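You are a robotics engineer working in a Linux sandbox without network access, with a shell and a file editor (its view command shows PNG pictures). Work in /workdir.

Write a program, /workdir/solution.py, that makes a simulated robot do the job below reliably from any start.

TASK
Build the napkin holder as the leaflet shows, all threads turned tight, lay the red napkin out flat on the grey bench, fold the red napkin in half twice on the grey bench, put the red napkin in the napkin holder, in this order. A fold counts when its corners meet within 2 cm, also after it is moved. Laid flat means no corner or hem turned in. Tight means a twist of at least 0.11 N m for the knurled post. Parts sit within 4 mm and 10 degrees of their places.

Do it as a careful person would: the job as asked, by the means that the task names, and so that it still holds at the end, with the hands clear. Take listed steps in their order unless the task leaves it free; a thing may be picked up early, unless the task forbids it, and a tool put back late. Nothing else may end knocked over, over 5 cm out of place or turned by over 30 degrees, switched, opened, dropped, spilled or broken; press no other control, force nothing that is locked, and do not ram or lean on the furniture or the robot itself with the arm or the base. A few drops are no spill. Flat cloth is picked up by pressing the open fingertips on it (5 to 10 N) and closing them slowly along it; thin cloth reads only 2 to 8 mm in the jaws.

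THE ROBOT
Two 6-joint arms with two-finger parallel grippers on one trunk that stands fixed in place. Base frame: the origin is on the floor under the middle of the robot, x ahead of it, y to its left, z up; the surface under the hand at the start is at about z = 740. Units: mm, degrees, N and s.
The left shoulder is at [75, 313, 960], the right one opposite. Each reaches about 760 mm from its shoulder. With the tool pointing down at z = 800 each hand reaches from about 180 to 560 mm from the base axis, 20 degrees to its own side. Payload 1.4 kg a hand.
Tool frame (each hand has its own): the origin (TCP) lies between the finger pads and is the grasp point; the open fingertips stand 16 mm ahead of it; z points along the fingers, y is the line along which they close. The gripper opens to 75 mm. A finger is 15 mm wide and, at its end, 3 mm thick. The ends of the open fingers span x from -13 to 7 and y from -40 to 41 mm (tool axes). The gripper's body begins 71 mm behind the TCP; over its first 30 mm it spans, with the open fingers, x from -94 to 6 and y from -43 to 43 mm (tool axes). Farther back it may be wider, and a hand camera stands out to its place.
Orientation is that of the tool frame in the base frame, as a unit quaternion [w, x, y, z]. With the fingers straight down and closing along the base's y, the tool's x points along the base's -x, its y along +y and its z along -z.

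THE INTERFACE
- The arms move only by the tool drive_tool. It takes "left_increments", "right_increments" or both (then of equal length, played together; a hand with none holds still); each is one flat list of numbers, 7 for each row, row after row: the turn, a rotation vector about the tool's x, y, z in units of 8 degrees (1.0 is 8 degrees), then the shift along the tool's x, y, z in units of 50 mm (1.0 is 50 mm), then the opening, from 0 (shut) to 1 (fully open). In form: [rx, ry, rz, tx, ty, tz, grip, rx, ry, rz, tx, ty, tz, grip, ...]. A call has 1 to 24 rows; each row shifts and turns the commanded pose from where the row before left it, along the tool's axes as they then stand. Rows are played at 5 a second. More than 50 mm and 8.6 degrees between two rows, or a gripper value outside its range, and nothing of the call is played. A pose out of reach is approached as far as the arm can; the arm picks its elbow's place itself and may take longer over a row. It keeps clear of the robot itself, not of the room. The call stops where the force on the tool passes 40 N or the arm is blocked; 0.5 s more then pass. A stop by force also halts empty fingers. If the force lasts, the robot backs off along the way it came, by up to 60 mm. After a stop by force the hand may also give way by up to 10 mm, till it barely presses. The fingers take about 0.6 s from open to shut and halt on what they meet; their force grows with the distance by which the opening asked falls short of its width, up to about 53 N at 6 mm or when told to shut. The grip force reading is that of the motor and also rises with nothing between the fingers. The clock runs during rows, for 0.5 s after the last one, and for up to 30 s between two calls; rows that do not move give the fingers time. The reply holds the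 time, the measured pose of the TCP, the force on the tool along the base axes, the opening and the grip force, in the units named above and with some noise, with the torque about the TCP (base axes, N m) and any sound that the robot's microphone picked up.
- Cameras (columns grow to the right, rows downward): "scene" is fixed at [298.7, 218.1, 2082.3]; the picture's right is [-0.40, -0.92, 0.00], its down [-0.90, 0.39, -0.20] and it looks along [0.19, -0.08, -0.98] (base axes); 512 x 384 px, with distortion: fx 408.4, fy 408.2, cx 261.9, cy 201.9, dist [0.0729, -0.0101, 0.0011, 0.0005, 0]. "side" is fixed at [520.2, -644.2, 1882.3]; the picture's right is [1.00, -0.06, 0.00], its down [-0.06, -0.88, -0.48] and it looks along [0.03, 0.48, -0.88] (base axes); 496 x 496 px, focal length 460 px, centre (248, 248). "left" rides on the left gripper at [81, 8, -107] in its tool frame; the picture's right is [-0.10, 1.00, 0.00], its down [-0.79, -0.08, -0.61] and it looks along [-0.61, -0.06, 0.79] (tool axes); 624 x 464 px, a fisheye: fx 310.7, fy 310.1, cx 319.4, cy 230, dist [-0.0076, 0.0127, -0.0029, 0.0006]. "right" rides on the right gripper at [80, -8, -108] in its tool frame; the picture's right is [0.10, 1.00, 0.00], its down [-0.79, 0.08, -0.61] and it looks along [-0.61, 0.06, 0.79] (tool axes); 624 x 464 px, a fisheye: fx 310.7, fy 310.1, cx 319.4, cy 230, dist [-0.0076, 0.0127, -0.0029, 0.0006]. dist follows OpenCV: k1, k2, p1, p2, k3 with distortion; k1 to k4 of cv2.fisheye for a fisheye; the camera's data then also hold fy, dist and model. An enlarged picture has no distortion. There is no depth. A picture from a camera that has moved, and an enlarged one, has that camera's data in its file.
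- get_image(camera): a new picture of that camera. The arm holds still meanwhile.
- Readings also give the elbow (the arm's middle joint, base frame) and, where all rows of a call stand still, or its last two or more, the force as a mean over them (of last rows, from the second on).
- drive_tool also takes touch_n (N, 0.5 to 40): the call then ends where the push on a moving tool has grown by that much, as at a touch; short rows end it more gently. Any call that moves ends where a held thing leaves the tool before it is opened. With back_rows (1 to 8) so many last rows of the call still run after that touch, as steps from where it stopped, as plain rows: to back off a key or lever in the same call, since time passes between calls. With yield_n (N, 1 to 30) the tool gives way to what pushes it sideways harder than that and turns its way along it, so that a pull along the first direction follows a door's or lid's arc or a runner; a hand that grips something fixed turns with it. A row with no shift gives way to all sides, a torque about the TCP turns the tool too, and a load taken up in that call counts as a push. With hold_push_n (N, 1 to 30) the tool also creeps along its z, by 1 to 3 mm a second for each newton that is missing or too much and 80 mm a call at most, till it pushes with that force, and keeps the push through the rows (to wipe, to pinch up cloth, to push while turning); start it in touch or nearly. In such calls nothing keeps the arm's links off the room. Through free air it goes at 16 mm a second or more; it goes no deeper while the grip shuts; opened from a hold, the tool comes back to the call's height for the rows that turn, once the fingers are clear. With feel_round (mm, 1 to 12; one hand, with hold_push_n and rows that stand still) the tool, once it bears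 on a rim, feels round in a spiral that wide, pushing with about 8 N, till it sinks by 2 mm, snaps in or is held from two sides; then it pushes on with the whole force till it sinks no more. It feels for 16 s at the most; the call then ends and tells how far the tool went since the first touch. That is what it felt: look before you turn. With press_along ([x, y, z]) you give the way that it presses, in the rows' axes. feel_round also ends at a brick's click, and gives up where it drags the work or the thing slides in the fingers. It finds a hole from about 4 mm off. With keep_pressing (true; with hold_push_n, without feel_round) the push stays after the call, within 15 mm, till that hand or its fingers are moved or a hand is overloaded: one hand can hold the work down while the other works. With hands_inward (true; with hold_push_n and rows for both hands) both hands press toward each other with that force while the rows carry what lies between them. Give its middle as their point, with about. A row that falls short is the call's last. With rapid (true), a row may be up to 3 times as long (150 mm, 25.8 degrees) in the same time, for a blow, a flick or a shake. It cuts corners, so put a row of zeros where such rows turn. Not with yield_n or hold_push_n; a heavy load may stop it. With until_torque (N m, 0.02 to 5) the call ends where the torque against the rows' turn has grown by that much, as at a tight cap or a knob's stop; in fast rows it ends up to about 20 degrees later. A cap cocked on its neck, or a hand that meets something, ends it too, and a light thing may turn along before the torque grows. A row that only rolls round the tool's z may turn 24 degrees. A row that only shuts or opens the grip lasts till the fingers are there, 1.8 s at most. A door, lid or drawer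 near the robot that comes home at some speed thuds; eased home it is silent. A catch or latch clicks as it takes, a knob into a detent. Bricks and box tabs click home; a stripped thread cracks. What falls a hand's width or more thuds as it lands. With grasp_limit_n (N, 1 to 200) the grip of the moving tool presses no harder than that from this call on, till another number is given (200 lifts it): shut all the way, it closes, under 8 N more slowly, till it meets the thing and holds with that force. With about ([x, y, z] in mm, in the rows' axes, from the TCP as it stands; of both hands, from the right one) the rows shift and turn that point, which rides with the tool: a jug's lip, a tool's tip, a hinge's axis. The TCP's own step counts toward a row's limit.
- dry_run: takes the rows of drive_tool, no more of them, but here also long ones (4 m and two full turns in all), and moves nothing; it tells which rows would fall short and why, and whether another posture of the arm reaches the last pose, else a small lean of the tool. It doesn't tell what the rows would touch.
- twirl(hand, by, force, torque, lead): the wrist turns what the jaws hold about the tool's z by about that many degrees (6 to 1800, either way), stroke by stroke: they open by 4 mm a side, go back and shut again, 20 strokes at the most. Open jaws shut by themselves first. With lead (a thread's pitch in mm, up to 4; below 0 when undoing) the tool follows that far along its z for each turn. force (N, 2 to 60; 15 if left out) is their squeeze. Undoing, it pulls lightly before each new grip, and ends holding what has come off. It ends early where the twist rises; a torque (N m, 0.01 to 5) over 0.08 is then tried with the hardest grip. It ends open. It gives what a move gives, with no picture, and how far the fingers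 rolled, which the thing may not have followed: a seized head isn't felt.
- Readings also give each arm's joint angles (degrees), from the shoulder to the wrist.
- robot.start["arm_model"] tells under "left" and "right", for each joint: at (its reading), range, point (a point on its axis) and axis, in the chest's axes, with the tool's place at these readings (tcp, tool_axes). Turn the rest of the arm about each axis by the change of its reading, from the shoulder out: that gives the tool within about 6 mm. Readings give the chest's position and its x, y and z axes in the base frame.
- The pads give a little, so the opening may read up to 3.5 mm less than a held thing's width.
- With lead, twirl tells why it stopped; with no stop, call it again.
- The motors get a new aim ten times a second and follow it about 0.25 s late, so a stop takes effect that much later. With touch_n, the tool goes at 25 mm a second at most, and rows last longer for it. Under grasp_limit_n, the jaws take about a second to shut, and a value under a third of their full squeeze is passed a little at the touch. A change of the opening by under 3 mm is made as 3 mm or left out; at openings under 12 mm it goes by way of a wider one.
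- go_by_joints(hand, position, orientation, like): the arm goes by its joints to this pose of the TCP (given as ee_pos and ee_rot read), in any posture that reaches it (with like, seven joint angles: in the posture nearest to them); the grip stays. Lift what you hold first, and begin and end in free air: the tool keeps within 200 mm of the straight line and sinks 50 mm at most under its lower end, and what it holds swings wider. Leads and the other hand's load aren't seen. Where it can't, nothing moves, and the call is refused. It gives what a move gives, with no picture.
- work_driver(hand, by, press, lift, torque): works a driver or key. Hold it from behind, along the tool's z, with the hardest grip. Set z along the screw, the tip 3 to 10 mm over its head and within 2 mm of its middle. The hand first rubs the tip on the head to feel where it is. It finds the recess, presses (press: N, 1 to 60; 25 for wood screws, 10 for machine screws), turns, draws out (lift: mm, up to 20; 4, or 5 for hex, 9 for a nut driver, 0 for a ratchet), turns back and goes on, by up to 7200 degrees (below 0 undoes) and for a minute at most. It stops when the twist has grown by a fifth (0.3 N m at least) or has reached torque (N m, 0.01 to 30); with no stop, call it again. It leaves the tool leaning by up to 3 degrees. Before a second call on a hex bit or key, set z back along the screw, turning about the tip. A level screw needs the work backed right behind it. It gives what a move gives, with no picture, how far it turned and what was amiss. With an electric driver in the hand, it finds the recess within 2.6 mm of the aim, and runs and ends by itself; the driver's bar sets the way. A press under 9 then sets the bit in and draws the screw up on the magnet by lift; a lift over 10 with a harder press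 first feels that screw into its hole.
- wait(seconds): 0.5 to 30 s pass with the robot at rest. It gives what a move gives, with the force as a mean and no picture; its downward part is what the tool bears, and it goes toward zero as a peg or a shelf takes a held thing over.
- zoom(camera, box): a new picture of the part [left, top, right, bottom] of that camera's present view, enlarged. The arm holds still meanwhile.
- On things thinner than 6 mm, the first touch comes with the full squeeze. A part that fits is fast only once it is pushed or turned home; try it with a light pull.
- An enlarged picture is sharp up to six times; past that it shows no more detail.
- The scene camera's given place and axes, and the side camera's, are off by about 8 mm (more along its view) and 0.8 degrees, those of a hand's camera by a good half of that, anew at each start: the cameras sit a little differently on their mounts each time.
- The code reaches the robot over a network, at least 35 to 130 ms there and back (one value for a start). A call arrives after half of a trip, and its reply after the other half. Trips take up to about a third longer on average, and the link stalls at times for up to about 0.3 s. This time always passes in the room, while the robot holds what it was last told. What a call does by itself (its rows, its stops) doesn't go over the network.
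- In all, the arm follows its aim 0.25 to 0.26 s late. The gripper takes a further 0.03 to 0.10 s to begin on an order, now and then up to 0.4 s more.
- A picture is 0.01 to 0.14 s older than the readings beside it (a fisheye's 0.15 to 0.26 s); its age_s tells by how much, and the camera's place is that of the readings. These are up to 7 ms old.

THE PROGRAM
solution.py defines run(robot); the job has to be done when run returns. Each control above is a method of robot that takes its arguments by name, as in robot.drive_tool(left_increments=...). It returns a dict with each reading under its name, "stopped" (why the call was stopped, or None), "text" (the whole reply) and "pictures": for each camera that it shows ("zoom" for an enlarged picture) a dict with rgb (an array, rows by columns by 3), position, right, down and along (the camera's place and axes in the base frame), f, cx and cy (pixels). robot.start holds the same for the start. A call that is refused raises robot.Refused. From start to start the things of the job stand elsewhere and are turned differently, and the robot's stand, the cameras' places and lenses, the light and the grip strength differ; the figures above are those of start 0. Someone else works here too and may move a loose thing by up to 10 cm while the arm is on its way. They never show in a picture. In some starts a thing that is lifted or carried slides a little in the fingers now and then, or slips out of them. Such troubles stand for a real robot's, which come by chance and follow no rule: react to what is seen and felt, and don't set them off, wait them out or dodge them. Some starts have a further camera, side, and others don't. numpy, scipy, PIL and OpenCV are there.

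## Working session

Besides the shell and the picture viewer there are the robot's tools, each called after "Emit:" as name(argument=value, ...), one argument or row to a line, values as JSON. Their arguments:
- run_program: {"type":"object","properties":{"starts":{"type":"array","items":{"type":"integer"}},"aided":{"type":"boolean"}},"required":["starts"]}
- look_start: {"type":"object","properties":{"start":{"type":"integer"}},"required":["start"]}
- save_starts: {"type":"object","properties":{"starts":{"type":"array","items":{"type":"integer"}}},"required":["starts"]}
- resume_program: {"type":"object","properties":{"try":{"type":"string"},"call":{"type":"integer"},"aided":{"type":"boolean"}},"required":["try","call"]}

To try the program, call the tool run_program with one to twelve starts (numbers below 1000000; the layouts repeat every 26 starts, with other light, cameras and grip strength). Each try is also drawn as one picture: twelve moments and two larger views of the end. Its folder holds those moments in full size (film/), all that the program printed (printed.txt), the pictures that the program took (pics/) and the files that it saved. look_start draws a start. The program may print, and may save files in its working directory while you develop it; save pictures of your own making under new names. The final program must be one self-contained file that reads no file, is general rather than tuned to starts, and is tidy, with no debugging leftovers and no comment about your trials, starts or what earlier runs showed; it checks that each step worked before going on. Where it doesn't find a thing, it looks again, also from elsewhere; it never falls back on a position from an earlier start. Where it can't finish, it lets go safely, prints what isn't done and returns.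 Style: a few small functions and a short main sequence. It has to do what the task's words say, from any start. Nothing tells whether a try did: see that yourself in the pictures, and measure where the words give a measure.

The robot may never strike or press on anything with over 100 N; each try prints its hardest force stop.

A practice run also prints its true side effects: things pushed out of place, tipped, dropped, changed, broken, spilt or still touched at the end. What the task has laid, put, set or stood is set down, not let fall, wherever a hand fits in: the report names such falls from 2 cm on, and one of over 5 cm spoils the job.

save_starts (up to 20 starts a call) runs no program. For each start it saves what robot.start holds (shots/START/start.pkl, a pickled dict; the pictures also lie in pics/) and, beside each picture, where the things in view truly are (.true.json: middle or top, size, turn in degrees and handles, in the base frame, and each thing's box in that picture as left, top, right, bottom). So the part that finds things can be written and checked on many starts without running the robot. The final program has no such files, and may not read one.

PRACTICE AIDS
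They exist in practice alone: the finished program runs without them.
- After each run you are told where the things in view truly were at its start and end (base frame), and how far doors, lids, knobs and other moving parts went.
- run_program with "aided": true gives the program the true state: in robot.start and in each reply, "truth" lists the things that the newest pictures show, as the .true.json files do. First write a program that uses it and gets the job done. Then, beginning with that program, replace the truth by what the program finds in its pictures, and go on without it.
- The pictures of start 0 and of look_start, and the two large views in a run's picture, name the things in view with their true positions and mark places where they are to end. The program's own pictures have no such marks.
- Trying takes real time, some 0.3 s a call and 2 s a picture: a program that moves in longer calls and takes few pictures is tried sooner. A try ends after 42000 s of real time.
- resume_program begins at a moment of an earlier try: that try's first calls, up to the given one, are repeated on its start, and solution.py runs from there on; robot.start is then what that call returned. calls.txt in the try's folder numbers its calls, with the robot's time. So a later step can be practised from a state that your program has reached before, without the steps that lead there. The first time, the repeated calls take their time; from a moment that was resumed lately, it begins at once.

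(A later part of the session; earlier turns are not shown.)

```bash
cd /workdir && cat src/c_plan.py src/e_parts.py
```

```text
# ---------------------------------------------------------------- the room, and ways through it

TRUNK = [Block(shift(0, 0, 822), (148, 420, 22)), Block(shift(0, 0, 1000), (0, 0, 600), 45)]
TRUNK += [Block(shift(60, y, 900), (0, 0, 80), 68) for y in (-300, 300)]


class Room:
    """What is known of the bench and the things on it."""

    def __init__(self, robot):
        self.rig = Rig(robot)
        self.bench = self.holder = self.board = None
        self.parts, self.heap, self.clutter = [], [], []

    def fixtures(self):
        """The trunk and bench, and walls that may stand beside and behind the bench."""
        x, y = BENCH_SIZE / 2
        return TRUNK + [Block(self.bench @ shift(z=-200), (x, y, 200)),
                        Block(self.bench @ shift(y=y + 215), (2000, 200, 2000)),
                        Block(self.bench @ shift(x=x + 200), (200, 2000, 2000))]

    def obstacles(self, without=()):
        blocks = self.fixtures() + self.heap + self.clutter
        if self.holder is not None:
            blocks += [Block(self.holder, (HOLDER_HALF, HOLDER_HALF, HOLDER_TOP)), Block(self.board, (*BOARD_HALF, BOARD_TOP))]
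            blocks += [capsule(*carry(self.board, [(x, y, 5), (x, y, 24)]), 8) for x in (-35, 35) for y in (-22, 140)]
            blocks += [capsule(*carry(self.holder, [(x, y, 5), (x, y, SOCKET_TOP - 6)]), 7)
                       for x in (-SOCKET_X, SOCKET_X) for y in (-SOCKET_Y, SOCKET_Y)]
            blocks += [Block(self.holder @ shift(y=SLOT_Y), (39, 6, SLOT_TOP)), Block(self.board @ shift(y=-128), (24, 7, 22))]
            blocks += [Block(self.holder @ shift(x, STUD_Y), (0, 0, STUD_TOP - 3), 3) for x in (-STUD_X, STUD_X)]
            blocks += [Block(self.board @ shift(x, -75), (0, 0, 16), 3) for x in (-41, 41)]
        for part in self.parts:
            if part not in without and part.pose is not None:
                blocks += part.blocks()
        return blocks

    def clearance(self, hand, tools, width=None, without=(), other=None, load=True):
        """For each tool pose, the least distance from the hand and its load to anything else."""
        tools = np.asarray(tools).reshape(-1, 4, 4)
        balls = hand_balls(hand.opening if width is None else width)
        if hand.part is not None and load:
            balls = np.r_[balls, place_balls(hand.grasp, hand.part.balls)]
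        points = np.einsum("nij,kj->nki", tools[:, :3, :3], balls[:, :3]) + tools[:, None, :3, 3]
        least = np.full(len(tools), 200.0)
        for block in self.obstacles([*without, hand.part]):
            near = norm(tools[:, :3, 3] - block.centre) < block.reach + 340
            if near.any():
                least[near] = np.minimum(least[near], (block.distance(points[near]) - balls[:, 3]).min(1))
        partner = self.rig.other(hand)
        if other is not False:
            theirs = arm_balls(partner, partner.aim if other is None else other) + [0, 0, 0, 20]
            theirs = theirs[theirs[:, 3] > 29]
            least = np.minimum(least, (norm(points[:, balls[:, 3] > 9, None] - theirs[:, :3])
                                       - balls[balls[:, 3] > 9, 3:] - theirs[:, 3]).min((1, 2)))
        return least


def place_balls(poses, balls):
    """Balls carried by one or many poses."""
    centres = balls[:, :3] @ np.swapaxes(poses[..., :3, :3], -1, -2) + poses[..., None, :3, 3]
    return np.concatenate([centres, np.broadcast_to(balls[:, 3:], (*centres.shape[:-1], 1))], -1)


def ball_gap(a, b):
    """The least distance from one or many sets of balls to another."""
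    return (norm(a[..., None, :3] - b[:, :3]) - a[..., None, 3] - b[:, 3]).min((-1, -2))


def arm_balls(hand, tool, width=None):
    upper, fore, wrist, _ = arm_frames(hand.side, hand.joints(tool))
    links = np.r_[np.linspace(at(upper), at(fore), 5), np.linspace(at(fore), at(wrist), 5)]
    return np.r_[place_balls(tool, hand_balls(hand.opening if width is None else width)), np.c_[links, np.full(10, 64.0)]]


def route(room, hand, goal, margin=12.0):
    """A free way through the air to the goal, as poses."""
    start = hand.aim
    ends = room.clearance(hand, [start, goal])
    best, best_gap = None, -np.inf
    aside, chance = hand.side * 110 * Y + 40 * Z, np.random.default_rng(0)
    ways = [(0, 0, 0), (50 * Z, 50 * Z, 0), (0, 90 * Z, 0), (90 * Z, 0, 0), (110 * Z, 110 * Z, 0), (0, aside, 0), (aside, 0, 0), (aside, aside, 0),
            (-80 * start[:3, 2], 0, 0), (0, -80 * goal[:3, 2], 0), (-80 * start[:3, 2], -80 * goal[:3, 2], 0), (60 * Z, 60 * Z, 1), (0, 0, 1)]
    ways += [(chance.normal(aside / 3, 60) * (i % 3 != 0), chance.normal(aside / 3, 60) * (i % 3 != 1), i % 2) for i in range(90)]
    for leave, arrive, by_home in ways:
        stops = [moved(start, leave), *[rest_pose(hand)] * by_home, moved(goal, arrive)]
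        if np.any(hand.slack(stops) < np.minimum(0.5, hand.slack([start, *[start] * by_home, goal]) - 0.1)):
            continue
        path = hand.line(stops[0]) if np.any(leave) else []
        for a, b in zip(stops, stops[1:]):
            path += hand.arc(b, a)
        path += hand.line(goal, start=stops[-1]) if np.any(arrive) else []
        dense = [blend(a, b, share) for a, b in zip([start] + path, path) for share in (0.5, 1.0)]
        gone = np.array([[apart(p, end)[0] for end in (start, goal)] for p in dense])
        wanted = np.minimum(margin, (ends - 2 + 0.15 * gone).min(1))
        gap = (room.clearance(hand, dense) - wanted).min()
        if gap > best_gap:
            best, best_gap = path, gap
        if gap >= 0:
            break
    if best_gap < -8:
        raise Failed(f"no free way for the {hand.name} hand to {at(goal).round()}")
    return best


def travel(room, hand, goal, opening=None):
    for _ in range(3):
        path = route(room, hand, goal)
        if not hand.follow(path + path[-1:], opening):
            length, angle = apart(hand.pose, goal)
            if length < 9 and angle < 2.2:
                return
            hand.command = hand.read.copy()
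    raise Failed(f"the {hand.name} hand is blocked")


def rest_pose(hand):
    return shift(290, 340 * hand.side, 960) @ DOWN


def rest(room, *hands):
    for hand in hands:
        if apart(hand.aim, rest_pose(hand))[0] > 15:
            travel(room, hand, rest_pose(hand))


def park_pose(hand):
    return shift(190, 470 * hand.side, 980) @ turn(Z, 30 * hand.side) @ DOWN


def park(room, *hands):
    """Move hands out of the scene camera's way."""
    for hand in hands:
        if apart(hand.aim, park_pose(hand))[0] > 15:
            travel(room, hand, park_pose(hand))


def attitudes(tilts=(0, 15, 30, 45), step=15):
    """Tool orientations that lean from straight down by the given angles."""
    leans = [np.eye(4)] * (0 in tilts) + [turn(turn(Z, a)[:3, 0], t) for t in tilts if t for a in range(0, 360, 30)]
    return np.array([lean @ turn(Z, yaw) @ DOWN for lean in leans for yaw in range(0, 360, step)])


ATTITUDES = attitudes((0, 15, 30, 45, 60, 75))


def lookouts(room, hand, point, distances, lowest=850.0, gaze=(-0.3, 0, 1)):
    """Free, reachable tool poses whose camera has the point in the open part of its picture."""
    tools = np.concatenate([ATTITUDES] * len(distances))
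    sight = np.repeat(distances, len(ATTITUDES))[:, None] * unit(gaze) + at(hand.mount)
    tools[:, :3, 3] = point - np.einsum("nij,nj->ni", tools[:, :3, :3], sight)
    tools = tools[(hand.slack(tools) > 5) & (tools[:, 2, 3] > lowest)]
    return tools[room.clearance(hand, tools, JAW_SPAN if hand.part is None else None) > 25] if len(tools) else tools


def gaze_of(hand, tools, point):
    return unit(point - (tools @ hand.mount)[..., :3, 3])


def look_at(room, hand, point, distance, along=-Z, lowest=850.0):
    """Move a hand's camera so that it sees the point along about the given direction."""
    for stretch in (1.0, 1.3, 1.7, 2.3):
        tools = lookouts(room, hand, point, [distance * stretch], lowest)
        if len(tools):
            effort = np.abs(hand.joints(tools) - hand.joints(hand.aim)).sum(1)
            travel(room, hand, tools[np.argmax(gaze_of(hand, tools, point) @ unit(along) - effort / 1500)])
            return hand.picture()
    raise Failed(f"the {hand.name} hand cannot look at {point.round()}")


# ---------------------------------------------------------------- the parts

def grips_along(place, width, spins=(0,), leans=(0,), depth=4.0):
    """(Tool pose, width, depth) of grips across a rod or edge that runs along the place's y, `depth` ahead of the TCP."""
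    return [(place @ turn(Y, spin) @ turn(X, lean) @ turn(Z, yaw) @ DOWN @ shift(z=-depth), width, depth)
            for spin in spins for lean in leans for yaw in (90, -90)]


class Kind:
    """A sort of part. Its frame has its foot at the origin and z up as it stands in the holder."""

    def __init__(self, name, solids, hulls, grips, last_grips, turns, rests, mouth):
        self.name, self.solids, self.hulls, self.rests, self.mouth = name, solids, hulls, rests, mouth
        self.look, self.points = solids[0].look, np.concatenate([s.points for s in solids])
        self.middle = (self.points.min(0) + self.points.max(0)) / 2
        self.balls = np.array([[*carry(centre, p), max(radius, 3)] for centre, half, radius in hulls
                               for p in box(*(np.linspace(-h, h, int(h / 6) + 1 + (h > 3)) * (h > 3) for h in half))])
        grips = last_grips + [(grip, width, depth) for grip, width, depth in grips if ball_gap(
            place_balls(grip, hand_balls(width)), self.balls + np.outer(self.balls[:, 3] > width / 2 + 2, (0, 0, 0, 4))) > -1.5]
        self.grips, self.widths, self.depths = (np.array(column) for column in zip(*grips))
        self.last = len(last_grips)
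        self.turns = np.array([turn(Z, a) for a in turns])


def post_kind():
    solids = [Solid(rod((0, 0, 0), (0, 0, 42), 7.8), "dark"), Solid(rod((0, 0, 42), (0, 0, 55.8), 12.3), "dark")]
    hulls = [(shift(z=24), (0, 0, 16), 8), (shift(z=49), (0, 0, 0), 13)]
    spins = range(0, 360, 15)
    grips = [g for z, depth in ((10, 9), (18, 9), (26, 9), (13, 13), (24, 13))
             for g in grips_along(shift(z=z) @ turn(X, 90), 15.6, range(0, 360, 10), (0, 15, -15, 30, -30, 45, -45), depth)]
    grips += grips_along(shift(z=48) @ turn(X, 90), 24.8, spins, (0, -20, 20, -40), 10)
    last = [(shift(z=52) @ turn(Z, a) @ DOWN, 24.8, 0) for a in spins]
    rests = [shift(z=13) @ turn(Y, 85) @ shift(z=-28), shift(z=2), shift(z=58) @ turn(Y, 180)]
    return Kind("post", solids, hulls, grips, last, spins, rests, STUD_TOP - HOLDER_TOP)


def rail_kind():
    bend = np.radians(np.linspace(0, 90, 5))
    half = np.r_[[[0, SOCKET_Y, 0]], np.c_[0 * bend, SOCKET_Y - 14 + 14 * np.cos(bend), 42 + 14 * np.sin(bend)]]
    wire = np.r_[half, half[::-1] * [1, -1, 1]]
    solids = [Solid(rod(a, b, 2.9, 10), "dark") for a, b in zip(wire, wire[1:])]
    hulls = [(shift(z=56), (0, 76, 0), 3)] + [(shift(y=y, z=27), (0, 0, 24), 3) for y in (-SOCKET_Y, SOCKET_Y)]
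    grips = [g for y in (-52, 52) for g in grips_along(shift(y=y, z=56), 6, (0, 20, -20, 40, -40), (0, 20, -20, 35, -35, 50, -50))]
    grips += [g for y in (-52, 52) for g in grips_along(shift(y=y, z=56), 6, (90, -90, 70, -70, 110, -110), (0, 20, -20, 35, -35), 13)]
    last = grips_along(shift(z=56), 6, (0, 12, -12, 24, -24, 36, -36), (0, 15, -15, 30, -30))
    rests = [shift(z=3) @ turn(Y, 90) @ shift(z=-28)]
    return Kind("rail", solids, hulls, grips, last, (0, 180), rests, SOCKET_TOP - HOLDER_TOP)


def plate_kind():
    solids = [Solid((box((-1, 1), (-34, 34), (1, 39))[:, None] + unit(box(*[(-1, 0, 1)] * 3))).reshape(-1, 3), "teal")]
    hulls = [(shift(z=20), (0, 33, 18), 2)]
    grips = [g for s in (1, -1) for g in grips_along(shift(y=25 * s, z=32), 4, (0,), np.array((0, 15, 30, 45, 60, 75)) * -s, 10)]
    grips += [g for y in (-24, 24) for g in grips_along(shift(y=y, z=20), 40, (90, -90), (0, 15, -15, 30, -30), 14)]
    last = [g for y in (0, 8, -8) for g in grips_along(shift(y=y, z=30), 4, (0,), (0, 15, -15, 30, -30, 45, -45), 6)]
    rests = [shift(z=2) @ turn(Y, 90) @ shift(z=-20)]
    return Kind("name plate", solids, hulls, grips, last, (0, 180), rests, SLOT_TOP - HOLDER_TOP)


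POST, RAIL, PLATE = post_kind(), rail_kind(), plate_kind()


class Part:
    """One part: where it is, and its seat in the holder's frame."""

    def __init__(self, kind, seat, where=None):
        self.kind, self.seat, self.pose, self.balls = kind, seat, where, kind.balls
        self.fast, self.on_board = False, where is not None

    def blocks(self):
        return [Block(self.pose @ centre, half, radius) for centre, half, radius in self.kind.hulls]

    @property
    def middle(self):
        return carry(self.pose, self.kind.middle)


def list_parts(room):
    """The parts in the leaflet's order; rails and plate stand in their places on the board."""
    posts = [Part(POST, shift(x, STUD_Y, HOLDER_TOP)) for x in (-STUD_X, STUD_X)]
    rails = [Part(RAIL, shift(s * SOCKET_X, 0, HOLDER_TOP), room.board @ shift(35 * s, 59, BOARD_TOP)) for s in (1, -1)]
    plate = Part(PLATE, shift(0, SLOT_Y, HOLDER_TOP) @ turn(Z, 90), room.board @ shift(0, -128, BOARD_TOP) @ turn(Z, 90))
    room.parts = posts + rails + [plate]


# ---------------------------------------------------------------- finding the parts and what else is on the bench

def shaded(plan, view, balls):
    """The cells of a plan that balls hide from the camera."""
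    mask, camera = np.zeros(plan.seen.shape, np.uint8), at(view.pose)
    for ball in balls[balls[:, 2] < camera[2] - 30]:
        scale = (plan.points[0, 0, 2] - camera[2]) / (ball[2] - camera[2])
        row, column = plan.cells(camera + (ball[:3] - camera) * scale)
        cv2.circle(mask, (int(column), int(row)), int((ball[3] * 1.15 + 3) * scale / plan.cell), 1, -1)
    return mask > 0


def bench_plan(room, view, z, cell):
    """A plan of the bench top, in which what the arms hide counts as unseen."""
    corners = carry(room.bench, box(*np.outer(BENCH_SIZE / 2, (-1, 1)), (0,)))
    shown = view.on_level(box((0, view.size[0] - 1), (0, view.size[1] - 1), (0,))[:, :2], z) if view.hand is None else corners
    plan = Plan(view, z, np.maximum(corners.min(0), shown.min(0)), np.minimum(corners.max(0), shown.max(0)), cell)
    arms = np.concatenate([arm_balls(hand, hand.pose) for hand in room.rig.hands if hand is not view.hand])
    plan.seen &= within(plan.points, room.bench, BENCH_SIZE / 2 - 4) & ~shaded(plan, view, arms)
    return plan


def disc(radius):
    return cv2.getStructuringElement(cv2.MORPH_ELLIPSE, (2 * int(radius) + 1,) * 2)


def heap_blocks(plan, mask, height):
    """Boxes round the large patches of a mask."""
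    mask = cv2.morphologyEx(cv2.morphologyEx(np.uint8(mask), cv2.MORPH_CLOSE, disc(16 / plan.cell)), cv2.MORPH_OPEN, disc(20 / plan.cell))
    blocks = []
    for contour in cv2.findContours(mask, cv2.RETR_EXTERNAL, cv2.CHAIN_APPROX_SIMPLE)[0]:
        if cv2.contourArea(contour) * plan.cell ** 2 > 6000:
            middle, size, angle = cv2.minAreaRect(np.float32(plan.place(contour[:, 0, ::-1])))
            blocks.append(Block(flat_pose(*middle, angle), (*(np.array(size) / 2 - 25), height - 30), 30))
    return blocks


def find_clutter(room):
    """Note the napkin's heap and whatever else stands on the bench as obstacles."""
    plan = bench_plan(room, room.rig.overview(), BENCH_Z, 5.0)
    room.grey = np.median(plan.logs[plan.seen], 0)
    red, yellow, light = bench_colours(plan, room.bench)
    rough = ndimage.maximum_filter(light, 3) - ndimage.minimum_filter(light, 3)
    free = ndimage.binary_erosion(plan.seen, iterations=4) & ~within(plan.points, room.holder, HOLDER_HALF + 15)
    free &= ~within(plan.points, room.board, BOARD_HALF + 15)
    napkin, teal = free & (red > 0.3) & (red > 1.8 * yellow), free & (red < -0.2)
    others = free & ((np.hypot(red, yellow) > 0.2) | (rough > 0.22)) & ~ndimage.binary_dilation(napkin | teal, iterations=5)
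    room.heap = heap_blocks(plan, napkin, 60)
    room.clutter = heap_blocks(plan, teal, 90) + heap_blocks(plan, others, 280)


def template(kind, lying, ray, cell):
    """Weights that are positive on a part's outline as seen along a ray, and negative just round it."""
    span = int((np.ptp(kind.points, axis=0).max() / 2 + 30) / cell)
    mask = np.zeros((2 * span + 1,) * 2, np.uint8)
    for solid in kind.solids:
        points = carry(lying, solid.points)
        flat = points[:, :2] - np.outer(points[:, 2] - 10, ray[:2] / ray[2])
        cv2.fillConvexPoly(mask, cv2.convexHull(np.int32(16 * (flat[:, ::-1] / cell + span))), 1, shift=4)
    band = cv2.dilate(mask, disc(7 / cell)) - mask
    return np.float32(mask / mask.sum() - band / band.sum())


def likeness(room, plan, look):
    """For each cell of a plan, from 0 to 1, how much it looks like a teal or a dark grey thing."""
    logs = plan.logs - room.grey
    red, yellow = logs[..., 0] - logs[..., 1], logs[..., 1] - logs[..., 2]
    if look == "teal":
        return np.clip(-red / 0.25, 0, 1)
    dark = np.clip(-3 * logs.mean(-1) - 1.3, 0, 1) * np.clip(2.2 - 8 * np.hypot(red, yellow), 0, 1)
    return cv2.morphologyEx(np.float32(dark), cv2.MORPH_CLOSE, disc(3 / plan.cell))


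def spots(room, part, view):
    """The likeliest poses of a part that lies loose in a picture, and how well each fits."""
    kind, plan = part.kind, bench_plan(room, view, BENCH_Z + 12, 1.5)
    known = [place_balls(p.pose, p.balls) for p in room.parts if p is not part and p.pose is not None and p.kind.look == kind.look]
    known.append(place_balls(room.holder, np.c_[SLOT_MARK, np.full(len(SLOT_MARK), 10)]))
    known += [place_balls(view.tool, hand_balls(view.width))] if view.hand else []
    score = np.float32(np.where(shaded(plan, view, np.concatenate(known)), 0.3, likeness(room, plan, kind.look)) * plan.seen)
    ways = [(turn(Z, yaw) @ rest, 0.7 if i else 1) for i, rest in enumerate(kind.rests) for yaw in range(0, 1 if i else 360, 6)]
    ray = unit(plan.points[plan.seen].mean(0) - at(view.pose))
    best, which = np.zeros(score.shape), np.zeros(score.shape, int)
    for i, (lying, weight) in enumerate(ways):
        fits = weight * cv2.filter2D(score, -1, template(kind, lying, ray, plan.cell), borderType=cv2.BORDER_CONSTANT)
        best, which = np.maximum(best, fits), np.where(fits > best, i, which)
    found = []
    for cell in sorted(map(tuple, np.argwhere((best == ndimage.maximum_filter(best, 21)) & (best > 0.3))), key=lambda cell: -best[cell])[:3]:
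        guess = flat_pose(*plan.place(cell), 0) @ ways[which[cell]][0]
        rise = carry(bedded(room, kind, guess), kind.middle)[2] - carry(guess, kind.middle)[2]
        found.append((best[cell], bedded(room, kind, moved(guess, rise * ray / ray[2]))))
    return found


def bedded(room, kind, where):
    """The pose near a given one in which a loose part rests on the bench and the boards."""
    skin = np.concatenate([np.linspace(*np.split(s.points, 2), 12) for s in kind.solids]).reshape(-1, 3)
    middle, axis = carry(where, kind.middle), np.cross(where[:3, 2], Z)
    best = (np.inf, None)
    for angle in range(-24, 25) if norm(axis) > 0.5 else [0]:
        tilted = pose(middle) @ turn(axis, angle) @ pose(-middle) @ where
        points = carry(tilted, skin)
        floor = BENCH_Z + BOARD_TOP * within(points, room.board, BOARD_HALF) + HOLDER_TOP * within(points, room.holder, HOLDER_HALF)
        lift = (floor - points[:, 2]).max()
        if lift < best[0]:
            best = (lift, moved(tilted, lift * Z))
    return best[1]


def screens(room, view, camera, but):
    """What may hide a part from a camera: the hands, the boards' fittings and the other parts."""
    out = [([room.holder], HOLDER[1:]), ([room.board], BOARD[1:])] + own_hand(view, camera)
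    out += [([hand.pose], gripper(hand.width)) for hand in room.rig.hands if view.hand and hand is not view.hand]
    out += [([p.pose], p.kind.solids) for p in room.parts if p is not but and p.pose is not None]
    far = norm(but.middle - at(view.pose)) + 20
    return [(chain, [s for s in solids if norm(carry(resolve(chain), s.points) - at(view.pose)).min() < far]) for chain, solids in out]


def enlarge(room, view, part, margin):
    kind = part.kind
    return room.rig.zoom(view, carry(part.pose, kind.points + margin * np.sign(kind.points - kind.middle)), 104 if view.hand else 86)


def match(room, part, near, mm, degrees, axes=np.eye(4)):
    """How well a picture shows a part near its pose, which is doubtful by so much along and about the axes; and the pose that fits best."""
    middle, chance = pose(part.middle, axes), np.random.default_rng(0)
    camera = [near.tool, near.hand.mount] if near.hand else [near.pose]
    hiding, reach = screens(room, near, camera, part), 2 * np.max(mm) * near.focal[0] / norm(part.middle - at(near.pose))
    whole = len(Sight(near, camera, [part.pose], part.kind.solids).contour(4.0)[0])
    best = (0.0, part.pose)
    for attempt in range(8):
        guess = Unknown(middle, mm, degrees)
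        guess.step = chance.normal(0, 0.6 * (attempt > 1), 6)
        sight = Sight(near, camera, [guess, inv(middle) @ part.pose], part.kind.solids, hiding)
        share = fit([sight], [guess], np.geomspace(np.clip(reach / (3 if attempt else 1), 6, 90), 2, 10))
        share *= min(1, sight.expected / max(40, 0.2 * whole))
        if share > best[0]:
            best, _t = (share, resolve(sight.body)), sight
        if best[0] > 0.8 or (attempt > 1 and best[0] < 0.3):
            break
    trace(_t if best[0] else sight, f"{part.kind.name} {best[0]:.2f} a{attempt}")
    return best


def measure(room, part, view, mm, degrees, axes=np.eye(4)):
    """Correct a part's pose from a picture; tells whether it was seen."""
    share, found = match(room, part, enlarge(room, view, part, 2 * np.max(mm) + 3), mm, degrees, axes)
    if share > 0.62:
        part.pose = found
        print("      ", truth_of(room, part))
    return share > 0.62


def spot(room, part, view, whole):
    """Look for a loose part in a picture, which is all or a piece of the whole; tells whether it was seen."""
    last, best = part.pose, (1.1, None)
    for likely, part.pose in spots(room, part, view):
        share, found = match(room, part, enlarge(room, whole, part, 13), (2, 2, 2), (5, 5, 6))
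        best = max(best, (likely + share, bedded(room, part.kind, found if share > 0.62 else part.pose)), key=lambda option: option[0])
        if best[0] > 1.3:
            break
    part.pose = last if best[1] is None else best[1]
    return best[1] is not None


def search(room, part):
    """Find a loose part: first round where it was, then all over the bench, last with the hands' cameras."""
    rig, last = room.rig, room.board if part.pose is None else part.pose
    park(room, *rig.hands)
    if part.on_board and measure(room, part, rig.overview(), (4, 4, 1), (2, 2, 3)):
        part.pose = last
        return
    part.on_board, part.pose = False, None
    for by_hand, centre in itertools.product((False, True), [at(last), *carry(room.bench, box((-200, 160), (380, 0, -380), (0,)))]):
        if by_hand:
            view = whole = look_at(room, rig.left if centre[1] > 0 else rig.right, centre * [1, 1, 0] + BENCH_Z * Z, 330)
        else:
            whole = rig.overview()
            view = rig.zoom(whole, centre * [1, 1, 0] + box((-250, 250), (-250, 250), (BENCH_Z,)))
        if spot(room, part, view, whole):
            return
    raise Failed(f"a {part.kind.name} is nowhere to be seen")


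def place_holder(room, seen):
    room.holder = flat_pose(*at(seen)[:2], heading(seen[:3, 0]))
    for part in room.parts:
        if part.fast:
            part.pose = room.holder @ part.seat


def relocate(room):
    """Look anew at the whole bench, where things may have been moved."""
    holder, board = find_boards(room)
    if np.any(np.array(apart(holder, room.holder)) > (8, 2)):
        place_holder(room, holder)
    if np.any(np.array(apart(board, room.board)) > (8, 2.5)):
        for part in room.parts:
            if part.on_board:
                part.pose = board @ inv(room.board) @ part.pose
        room.board = board
    park(room, *room.rig.hands)
    find_clutter(room)
```

```bash
cd /workdir && cat src/f_assemble.py
```

```text
# ---------------------------------------------------------------- taking parts and passing them on

LOOK_BACK = 70.0
RUN_IN = (0.0, 12.0, 30.0, LOOK_BACK)
MEETING_PLACES = box((340, 410), (-50, 30, 110), (870, 920))
ALL_ATTITUDES = attitudes(range(0, 106, 15))
SCREW_SQUEEZE, TIGHT = 36.0, 0.19  # N, and N m


class Lost(Failed):
    """A part is not where it should be, or not in the fingers."""


def backed(tools, by):
    return tools @ shift(z=-by)


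def seat_margins(room, part, holder):
    """For each turn of a part and each of its last grips, the margin of reach and room at its seat."""
    hand, kind = room.rig.right, part.kind
    tools = (holder @ part.seat @ kind.turns)[:, None] @ kind.grips[:kind.last]
    slack = np.minimum(hand.slack(tools), hand.slack(moved(tools, 45 * Z)))
    gaps = room.clearance(hand, inv(holder @ inv(room.holder)) @ tools, kind.widths[0] + 12, [part], other=False, load=False)
    return np.minimum(slack, 3 * gaps.reshape(slack.shape))


def seating_grips(room, part):
    """The numbers of the grips with which the right hand can seat a part, and how good each is."""
    kind, margins = part.kind, seat_margins(room, part, room.holder).max(0)
    upright = -kind.grips[:kind.last, 2, 2]
    numbers = np.flatnonzero(margins > min(4, margins.max() - 1))
    return numbers, (np.minimum(margins, 8) + 40 * (upright - 1))[numbers]


def gaps_beside(kind, grasp, width, numbers):
    """For some grips, the least gap to a hand that holds the part, while the one comes in and the other goes."""
    grips, taken = grasp @ kind.grips[numbers], kind.widths[0]
    moments = [(backed(grips, b), taken + 12, width) for b in RUN_IN] + [(grips, taken, width)]
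    moments += [(shift(z=b) @ grips, taken, width + 10) for b in (0, 15, 40)]
    return np.min([ball_gap(place_balls(tools, hand_balls(theirs)), hand_balls(mine)) for tools, theirs, mine in moments], 0)


def plan_meeting(room, giver, part, grasp, width, numbers, merits):
    """The best (score, giver's pose, taker's grip) for passing a part on."""
    taker, kind = room.rig.other(giver), part.kind
    gaps = gaps_beside(kind, grasp, width, numbers)
    numbers, merits = numbers[gaps > 3], (merits + 1.5 * np.minimum(gaps, 9) - 8)[gaps > 3]
    best = (-np.inf, None, None)
    tools = (np.array([pose(p) for p in MEETING_PLACES])[:, None] @ ALL_ATTITUDES).reshape(-1, 4, 4) @ pose(-carry(grasp, kind.middle))
    own = np.minimum(giver.slack(tools), giver.slack(backed(tools, 50)))
    tools, own = tools[own > 7][::2], own[own > 7][::2]
    theirs = (tools @ grasp)[:, None] @ kind.grips[numbers]
    slack = np.minimum(own[:, None], np.minimum(taker.slack(theirs), taker.slack(backed(theirs, LOOK_BACK))))
    downward = -(theirs @ taker.mount)[..., 2, 2]
    scores = np.where(slack > 4, np.minimum(slack, 14) + merits + 8 * downward, -np.inf)
    for i, k in zip(*np.unravel_index(np.argsort(-scores, None)[:400:5], scores.shape)):
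        if scores[i, k] <= best[0]:
            break
        mine, look = arm_balls(giver, tools[i], width), backed(theirs[i, k], LOOK_BACK)
        big = mine[mine[:, 3] > 15]
        gap = min(ball_gap(balls[balls[:, 3] > 15], big) for balls in (arm_balls(taker, t, JAW_SPAN) for t in (theirs[i, k], look)))
        gap = min(gap, room.clearance(giver, [tools[i], backed(tools[i], 50)], other=False, load=False).min() - 10,
                  room.clearance(taker, [theirs[i, k], look], JAW_SPAN, [part], other=False).min() - 10)
        middle = carry(tools[i] @ grasp, kind.middle)
        behind = middle + np.outer(np.arange(30, 330, 25), unit(middle - at(look @ taker.mount)))
        backdrop = min(ball_gap(np.c_[behind, np.zeros(len(behind))], big), *(block.distance(behind).min() for block in TRUNK))
        score = scores[i, k] + min(gap - 12, 0) + 0.3 * min(backdrop - 30, 0)
        if gap > 2 and score > best[0]:
            best = (score, tools[i], numbers[k])
    return best


def pick_margins(room, hand, part):
    """For each of a part's grips, the margin of reach and room where the part lies, and the opening to come with."""
    kind = part.kind
    tools = part.pose @ kind.grips
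    slack = np.minimum(hand.slack(tools) - 2, np.minimum(hand.slack(backed(tools, LOOK_BACK)), hand.slack(moved(tools, 50 * Z))))
    margins, openings = np.full(len(tools), -np.inf), kind.widths + 14
    for width, spare in itertools.product(set(kind.widths), (14, 8)):
        some = np.flatnonzero((kind.widths == width) & (slack > 1) & (tools[:, 2, 2] < -0.3))
        gaps = np.min([room.clearance(hand, backed(tools[some], b), width + spare if b < LOOK_BACK else width + 30, [part], other=False) - 0.1 * b
                       for b in RUN_IN], 0)
        margin = np.minimum(np.minimum(0.7 * slack[some], 2 * gaps + 4), 6) - (14 - spare) / 3 - 2 * (kind.depths[some] > 11)
        openings[some] = np.where(margin > margins[some], width + spare, openings[some])
        margins[some] = np.maximum(margin, margins[some])
    return margins, openings


def choose_pick(room, hand, part, wanted):
    """The best (score, grip, opening) for picking a part up, so that it can go on to one of the wanted grips of the right hand."""
    kind, (numbers, merits) = part.kind, wanted
    margins, openings = pick_margins(room, hand, part)
    turning = np.array([apart(hand.aim, t)[1] for t in part.pose @ kind.grips])
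    near = norm(at(hand.aim) - part.middle) < 150
    margins = margins - 2 * (part.pose @ kind.grips)[:, 2, 2] - near * turning / 12
    best, tried = (-np.inf, None, None), 0
    for n in np.argsort(-margins):
        if margins[n] < -3 or margins[n] <= best[0] or tried == 12:
            break
        score = margins[n]
        if hand is room.rig.right:
            score += 0 if n in numbers else -6
        elif gaps_beside(kind, inv(kind.grips[n]), kind.widths[n], numbers).max() > 6:
            tried += 1
            score += min(0, plan_meeting(room, hand, part, inv(kind.grips[n]), kind.widths[n], numbers, merits)[0] / 4 - 5)
        else:
            continue
        if score > best[0]:
            best = (score, n, openings[n])
    return best


def run_in(hand, tool, opening):
    """Go the last of the way to a grip along the fingers."""
    hand.go(backed(tool, 28), opening=opening)
    hand.settle(backed(tool, 28), 1.5, 3)
    hand.go(hand.aim @ shift(z=26), 9)
    hand.settle(tool, 0.8, 4)


def close_on(room, hand, part, number, opening):
    tool, width = part.pose @ part.kind.grips[number], part.kind.widths[number]
    run_in(hand, tool, opening)
    if not width - 5 < hand.jaws(0) < width + 3:
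        hand.jaws(opening)
        hand.go(backed(tool, LOOK_BACK))
        raise Lost(f"the {hand.name} hand missed a {part.kind.name}")
    grasp, part.on_board = inv(hand.pose) @ part.pose, False
    hand.part, hand.grip, hand.grasp = part, number, shift(y=-carry(grasp, at(part.kind.grips[number]))[1]) @ grasp


def lift_out(room, hand, part):
    """Lift a gripped part; one that lies under something is drawn out sideways first."""
    ways = [[70 * Z]]
    if abs(part.pose[2, 2]) < 0.6:
        ways += [[5 * Z, 5 * Z + far * turn(Z, a)[:3, 0], 70 * Z + far * turn(Z, a)[:3, 0]] for far in (15, 35, 60) for a in range(0, 360, 30)]

    def path(way):
        stops = [hand.aim] + [moved(hand.aim, by) for by in way]
        return [p for a, b in zip(stops, stops[1:]) for p in hand.line(b, 9, a)]

    def merit(way):
        poses = np.array(path(way))
        gaps = room.clearance(hand, moved(poses, 3 * Z), hand.width, other=False)
        return np.minimum(gaps - 2.5, 0).sum() + np.minimum(hand.slack(poses), 0).sum() - 0.1 * len(poses)

    hand.follow(path(max(ways, key=merit)))


def check_grasp(room, hand):
    """See how the part sits in the fingers."""
    part = hand.part
    if hand.width > 1:
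        view = hand.picture()
        if any(measure(room, part, view, (mm, 0.5, mm), (3, 2.5 * mm, 3), hand.pose) for mm in (2, 7)):
            hand.grasp = inv(hand.pose) @ part.pose
        return
    hand.part = None
    raise Lost(f"a {part.kind.name} slipped out of the {hand.name} hand")


def pick_up(room, part):
    """Take a loose part with the hand that can best."""
    wanted = seating_grips(room, part)
    hand = max(room.rig.hands, key=lambda h: choose_pick(room, h, part, wanted)[0])
    park(room, room.rig.other(hand))
    seen = None
    for _ in range(4):
        score, number, opening = choose_pick(room, hand, part, wanted)
        print("   pick", hand.name, score, number, opening)
        if number is None:
            raise Failed(f"no hand can get at a {part.kind.name}")
        look = backed(part.pose @ part.kind.grips[number], LOOK_BACK)
        if seen and np.all(np.array(apart(look, hand.pose)) < (25, 17)):
            close_on(room, hand, part, number, opening)
            lift_out(room, hand, part)
            return check_grasp(room, hand)
        travel(room, hand, look, opening + 16)
        view = hand.picture()
        seen = measure(room, part, view, (6, 6, 3), 8)
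        if not seen and (part.on_board or not spot(room, part, view, view)):
            raise Lost(f"a {part.kind.name} is not where it was")
    raise Lost(f"a {part.kind.name} does not lie still")


def release(room, hand, spare=10.0):
    hand.part = None
    hand.jaws(hand.width + spare, grasp_limit_n=200)
    hand.go(backed(hand.aim, 45))


def put_down(room, hand):
    """Lay the held part on a free spot of the bench, toward the left hand's side."""
    part = hand.part
    balls = np.r_[hand_balls(hand.width + 10), place_balls(hand.grasp, part.balls)]
    tools = ATTITUDES.copy()
    tools[:, :2, 3] = -(tools @ hand.grasp @ pose(part.kind.middle))[:, :2, 3]
    tools[:, 2, 3] = BENCH_Z + 3 - (place_balls(tools, balls) @ [0, 0, 1, -1]).min(1)
    heights = (tools @ hand.grasp @ pose(part.kind.middle))[:, 2, 3]
    tools = tools[heights < heights.min() + 6]
    spots = box(range(220, 521, 50), range(-450, 451, 50), (0,))
    spots = spots[within(spots, room.bench, BENCH_SIZE / 2 - 70)]
    for spot in sorted(spots, key=lambda spot: norm(spot - (330, 180, 0))):
        options = moved(tools, spot)
        options = options[np.minimum(hand.slack(options), hand.slack(backed(options, 45))) > 4]
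        gaps = room.clearance(hand, moved(options, 12 * Z), hand.width + 10, other=False) if len(options) else np.zeros(1)
        if gaps.max() > 14 and min(block.distance(spot + 765 * Z) for block in room.obstacles([part])[len(room.fixtures()):]) > 20:
            park(room, room.rig.other(hand))
            travel(room, hand, moved(options[gaps.argmax()], 30 * Z))
            hand.settle(options[gaps.argmax()], 1.5)
            return release(room, hand)
    raise Failed(f"there is no room to put a {part.kind.name} down")


def pass_on(room, part):
    """Give a part from the left hand to the right, in a grip that can seat it."""
    giver, taker = room.rig.hands
    score, tool, number = plan_meeting(room, giver, part, giver.grasp, giver.width, *seating_grips(room, part))
    print("   meeting", score, number)
    if tool is None:
        put_down(room, giver)
        raise Lost(f"the {part.kind.name} sits badly in the left hand")
    park(room, taker)
    travel(room, giver, tool)
    check_grasp(room, giver)
    opening = part.kind.widths[number] + 12
    travel(room, taker, backed(part.pose @ part.kind.grips[number], LOOK_BACK), opening + 20)
    giver.part = None
    try:
        if giver.width < 1 or not measure(room, part, taker.picture(), 6, 1.5):
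            raise Lost(f"the right hand does not see the {part.kind.name}")
        close_on(room, taker, part, number, opening)
        if giver.jaws(giver.width + 10) < giver.opening - 4:
            giver.jaws(0)
            release(room, taker)
            raise Lost("the fingers of the two hands are in each other's way")
    except Lost:
        giver.part = part
        park(room, taker)
        put_down(room, giver)
        raise
    giver.go(backed(giver.aim, 50))
    park(room, giver)
    check_grasp(room, taker)


# ---------------------------------------------------------------- seating the parts

def sight_holder(room, view, hiding=(), reaches=NEAR_SEARCH):
    """The holder's pose as a hand's camera sees it, and that sight."""
    camera, holder = [view.tool, view.hand.mount], Unknown(room.holder, (reaches[0] / 3,) * 2 + (2,), (0.5, 0.5, reaches[0] / 10))
    hiding = own_hand(view, camera) + [([holder, p.seat], p.kind.solids) for p in room.parts if p.fast] + list(hiding)
    sight = Sight(view, camera, [holder], HOLDER, hiding)
    share = fit([sight], [holder], reaches)
    trace(sight, f"holder {share:.2f}")
    if share < 0.55:
        raise Lost("the holder is not where it was")
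    place_holder(room, holder.value)
    return holder, sight


def sight_seat(room, part):
    """Correct the pose of a part at or over its seat; returns the holder's pose as seen with it, and whether the part was seen."""
    hand, kind = room.rig.right, part.kind
    view, middle = hand.picture(), pose(part.middle, hand.pose)
    near = room.rig.zoom(view, np.r_[carry(part.pose, kind.points), carry(room.holder @ part.seat, box((-20, 20), (-20, 20), (0,)))], 104)
    place = Unknown(middle, (2, 0.5, 2), (3, 4, 3)) if hand.part else Unknown(middle, 4, 6)
    body = [place, inv(middle) @ part.pose]
    holder, whole = sight_holder(room, view, [(body, kind.solids)])
    sights = [whole, Sight(near, whole.camera, [holder], HOLDER + STUDS, whole.screens),
              Sight(near, whole.camera, body, kind.solids, own_hand(view, whole.camera) + [([holder], HOLDER[1:])] * (hand.part is None))]
    fit(sights, [holder, place], (20, 14, 10, 7, 5, 3, 2))
    seen = sights[2].matched() > 0.5 * max(20, sights[2].expected)
    trace(sights[1:], f"seat {np.round([s.matched() / max(20, s.expected) for s in sights], 2)}")
    if seen:
        part.pose = resolve(body)
        hand.grasp = inv(hand.pose) @ part.pose
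    return holder.value, seen


def over_seat(room, part):
    """Bring the held part close over its seat; returns the seat's pose as the hand sees it."""
    hand, kind = room.rig.right, part.kind
    tools = room.holder @ part.seat @ kind.turns @ inv(hand.grasp)
    slack = np.minimum(hand.slack(tools), hand.slack(moved(tools, 45 * Z)))
    if kind is POST:
        first = strokes(hand, room.holder @ part.seat)[1]
        liking = -np.array([apart(tool, first)[1] for tool in tools]) / 10
    else:
        liking = unit(at(room.holder) - at(room.holder @ part.seat)) @ -tools[:, :3, 0].T
    turned = part.seat @ kind.turns[np.argmax(np.minimum(slack, 6) + liking)]
    seat = room.holder @ turned
    travel(room, hand, moved(seat @ inv(hand.grasp), 64 * Z))
    check_grasp(room, hand)
    for height in (kind.mouth + 18, kind.mouth + 6):
        hand.go(moved(seat @ inv(hand.grasp), height * Z), 15)
        hand.settle(moved(seat @ inv(hand.grasp), height * Z))
        seat = sight_seat(room, part)[0] @ turned
    return seat


def push_in(room, part, seat, depth):
    """Lower the held part into its seat, trying round about till its foot gets down to `depth`; returns the aim that holds it there."""
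    hand, kind = room.rig.right, part.kind
    probes = [(0, 0, 0)] + [(0, y, 0) for y in (3, -3, 6, -6, 9, -9) if kind is PLATE]
    for probe in probes + [radius * turn(Z, a)[:3, 0] for radius in (1.8, 3.5) for a in range(0, 360, 60)]:
        above = moved(seat @ pose(probe) @ inv(hand.grasp), (kind.mouth + 2.5) * Z)
        hand.go(above)
        hand.settle(above, 0.5)
        down = moved(hand.aim, -(kind.mouth + 1) * Z)
        hand.follow(hand.line(down, 4) + [hand.pushing(down, -3 * Z, at(hand.grasp))] * 2)
        height = part.pose[2, 3] - seat[2, 3] + FLEX * max(0, hand.force[2])
        print("   push", kind.name, probe, untwist(inv(seat) @ part.pose), hand.force, round(height, 1), truth_of(room, part))
        if height < depth or "snap" in room.rig.heard:
            return moved(down, (at(seat @ pose(probe)) - at(part.pose)) * [0.7, 0.7, 0])
        hand.go(moved(down, (kind.mouth + 3) * Z))
        if hand.width < 1:
            break
    hand.go(moved(above, 40 * Z))
    raise Lost(f"a {kind.name} does not go into its seat")


def strokes(hand, seat):
    """The longest run of poses in which the hand can roll round the head of a post on its seat."""
    rolls = np.array([seat @ shift(z=54) @ DOWN @ turn(Z, a) for a in np.arange(0, 720, 7.5)])
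    good = (hand.slack(rolls) > 2) & (np.abs(hand.joints(rolls)[:, 5]) < 100)
    runs = [list(run) for ok, run in itertools.groupby(range(len(rolls)), good.__getitem__) if ok]
    return rolls[max(runs, key=len, default=[])[:24]]


def screw_on(room, part, seat):
    """Turn a post down its stud till the jaws slip round its head; their squeeze limits the torque."""
    hand, head = room.rig.right, part.kind.widths[0]
    down = push_in(room, part, seat, 7.5)
    stroke = strokes(hand, seat)
    hand.go(down)
    hand.part, turned, tight = None, 0, False
    while not tight and turned < 2400:
        now = np.argmin([apart(hand.aim, t)[1] for t in stroke])
        if turned == 0 and now < len(stroke) - 4 and apart(hand.aim, stroke[now])[1] < 10:
            hand.follow(stroke[now:])
            turned, now = 7.5 * (len(stroke) - now), len(stroke) - 1
        hand.jaws(head + 11)
        hand.follow([*stroke[now::-3], stroke[0]], rapid=True) if apart(hand.aim, stroke[now])[1] < 10 else travel(room, hand, stroke[0])
        hand.settle(stroke[0], 1.0, 3)
        if hand.jaws(0, grasp_limit_n=SCREW_SQUEEZE if turned < 1200 else 200) < head - 5:
            raise Lost("a post came off its stud")
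        hand.follow([stroke[1], stroke[2], stroke[2]])
        lag = hand.joints(hand.aim)[5] - hand.joints(hand.pose)[5]
        tight = (room.rig.reply["right_moment"][2] + JOINT_STIFFNESS[5] * (lag - 0.5)) / 2 > TIGHT
        print("   stroke", turned, round(lag, 2), room.rig.reply["right_moment"][2], untwist(inv(stroke[2]) @ hand.pose)[:3])
        hand.follow([stroke[3]] * 2) if tight else hand.follow(stroke[3:], until_torque=0.2)
        turned += apart(stroke[0], hand.pose)[1]
    release(room, hand)
    if not tight:
        raise Failed("a post does not get tight")
    return True


def click_in(room, part, seat):
    """Press a rail down, rocking it a little, till it snaps in."""
    hand = room.rig.right
    down = push_in(room, part, seat, 6.0)
    for force in range(8, 61, 6):
        if "snap" in room.rig.heard or hand.force[2] > 32:
            break
        rocking = [moved(down, 2.5 * turn(Z, a)[:3, 0]) for a in (0, 90, 180, 270)] + [down] * 2
        hand.follow([hand.pushing(p, -force * Z, at(hand.grasp)) for p in rocking])
        print("   press", force, untwist(inv(seat) @ part.pose), hand.force, room.rig.heard)
    hand.go(moved(down, -2 * Z), 20)
    if "snap" not in room.rig.heard:
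        hand.nudge(60 * Z, 10)
        raise Lost("a rail does not snap in")
    release(room, hand)
    return True


def slot_in(room, part, seat):
    """Stand the name plate in its slot; tells whether it is seen to sit right."""
    hand = room.rig.right
    hand.go(push_in(room, part, seat, 6.0))
    release(room, hand)
    part.pose = seat
    look_at(room, hand, part.middle, 190, along=room.holder[:3, :3] @ (0, -1, -1.2), lowest=830)
    holder, seen = sight_seat(room, part)
    off = inv(holder @ part.seat) @ part.pose
    print("   seated", seen, carry(off, part.kind.middle) - part.kind.middle, np.degrees(np.arccos(min(1, off[2, 2]))), truth_of(room, part))
    if not seen:
        raise Lost("the name plate is not in its slot")
    return norm(carry(off, part.kind.middle) - part.kind.middle) < 3.5 and abs(off[2, 1]) < np.sin(np.radians(5))


# ---------------------------------------------------------------- building the holder

def workable(room, holder, spare):
    """Whether the right hand reaches all the empty seats of the holder at this pose, with some mm to spare."""
    hand = room.rig.right
    holder = moved(holder, spare * unit((at(holder) - shoulder(hand.side)) * [1, 1, 0]))
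    for part in room.parts:
        if part.kind is POST and not part.fast:
            if len(strokes(hand, holder @ part.seat)) < 8:
                return False
        elif not part.fast:
            tools = ((holder @ part.seat @ part.kind.turns)[:, None] @ part.kind.grips[:part.kind.last]).reshape(-1, 4, 4)
            if not np.any((np.minimum(hand.slack(tools), hand.slack(moved(tools, 45 * Z))) > 3) & (tools[:, 2, 2] < -0.7)):
                return False
    return True


def dragged(holder, point, by):
    """Where the holder ends when one point of it is dragged."""
    lever = point - at(holder)
    swing = np.degrees(np.cross(lever, by)[2] / (lever[:2] @ lever[:2] + 170 ** 2))
    return pose(point + by) @ turn(Z, swing) @ pose(-point) @ holder


def plan_drag(room):
    """The socket grip, in the holder's frame, and the shortest drag that bring the holder within reach."""
    hand = room.rig.right
    sockets = box((-SOCKET_X, SOCKET_X), (-SOCKET_Y, SOCKET_Y), (HOLDER_TOP + 4,))
    for far, way, socket in itertools.product(range(20, 181, 15), (180, 160, 200, 140, 220, 120, 240, 100, 260, 80, 280), sockets):
        by = far * turn(Z, way)[:3, 0]
        holder = dragged(room.holder, carry(room.holder, socket), by)
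        rim = carry(holder, box(*[np.linspace(-HOLDER_HALF, HOLDER_HALF, 5)] * 2, (8,)))
        if within(rim, room.bench, BENCH_SIZE / 2 + 25).all() and all(block.distance(rim).min() > -10 for block in room.heap) and workable(room, holder, 22):
            tools = pose(carry(room.holder, socket)) @ attitudes((0, 15)) @ shift(z=-16)
            slack = np.min([hand.slack(t) for t in (tools, backed(tools, LOOK_BACK), moved(tools, by), moved(backed(tools, 45), by))], 0)
            tools = tools[slack > 4]
            tools = tools[room.clearance(hand, tools, 32, other=False) > 1] if len(tools) else tools
            if len(tools):
                inward = unit(at(room.holder) - carry(room.holder, socket))
                return inv(room.holder) @ tools[np.argmax(-tools[:, :3, 0] @ inward - 10 * tools[:, 2, 2])], by
    raise Failed("the holder cannot be brought within reach")


def drag_holder(room):
    """Pull the holder nearer by one of its sockets."""
    hand = room.rig.right
    grip, by = plan_drag(room)
    print("   drag", at(grip), by)
    travel(room, hand, backed(room.holder @ grip, LOOK_BACK), 50)
    tool = sight_holder(room, hand.picture())[0].value @ grip
    run_in(hand, tool, 32)
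    if 11 < hand.jaws(0) < 20:
        for goal in hand.line(moved(hand.pose, by), 20, hand.pose) + [moved(hand.pose, by)]:
            hand.go(hand.corrected(goal, 0.9, 70), 12)
        place_holder(room, dragged(room.holder, carry(tool, (0, 0, 16)), (at(hand.pose) - at(tool)) * [1, 1, 0]))
        hand.go(hand.pose)
    release(room, hand, 16)
    hand.go(backed(hand.aim, 30), opening=50)
    sight_holder(room, hand.picture(), reaches=WIDE_SEARCH)


def fit_step(room, part):
    """Take the next step with a part, from whichever hand has it."""
    left, right = room.rig.hands
    if not workable(room, room.holder, -4 if right.part or left.part else 4):
        if right.part:
            put_down(room, right)
            search(room, part)
        drag_holder(room)
    elif left.part:
        pass_on(room, part)
    elif not right.part:
        pick_up(room, part)
    elif right.grip >= part.kind.last:
        put_down(room, right)
        search(room, part)
    else:
        room.rig.heard = ""
        part.fast = {POST: screw_on, RAIL: click_in, PLATE: slot_in}[part.kind](room, part, over_seat(room, part))
        place_holder(room, room.holder)


def build_holder(room):
    """Fit the parts in the leaflet's order; after a mishap, look again and go on from there."""
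    list_parts(room)
    for part in room.parts[:2]:
        search(room, part)
    for part in room.parts:
        for _ in range(24):
            try:
                fit_step(room, part)
            except Lost as mishap:
                print(f"Trying again: {mishap}.")
                relocate(room)
                if not any(hand.part for hand in room.rig.hands):
                    search(room, part)
            checkpoint(room, part.kind.name)
            if part.fast:
                break
        else:
            raise Failed(f"a {part.kind.name} cannot be fitted")
```

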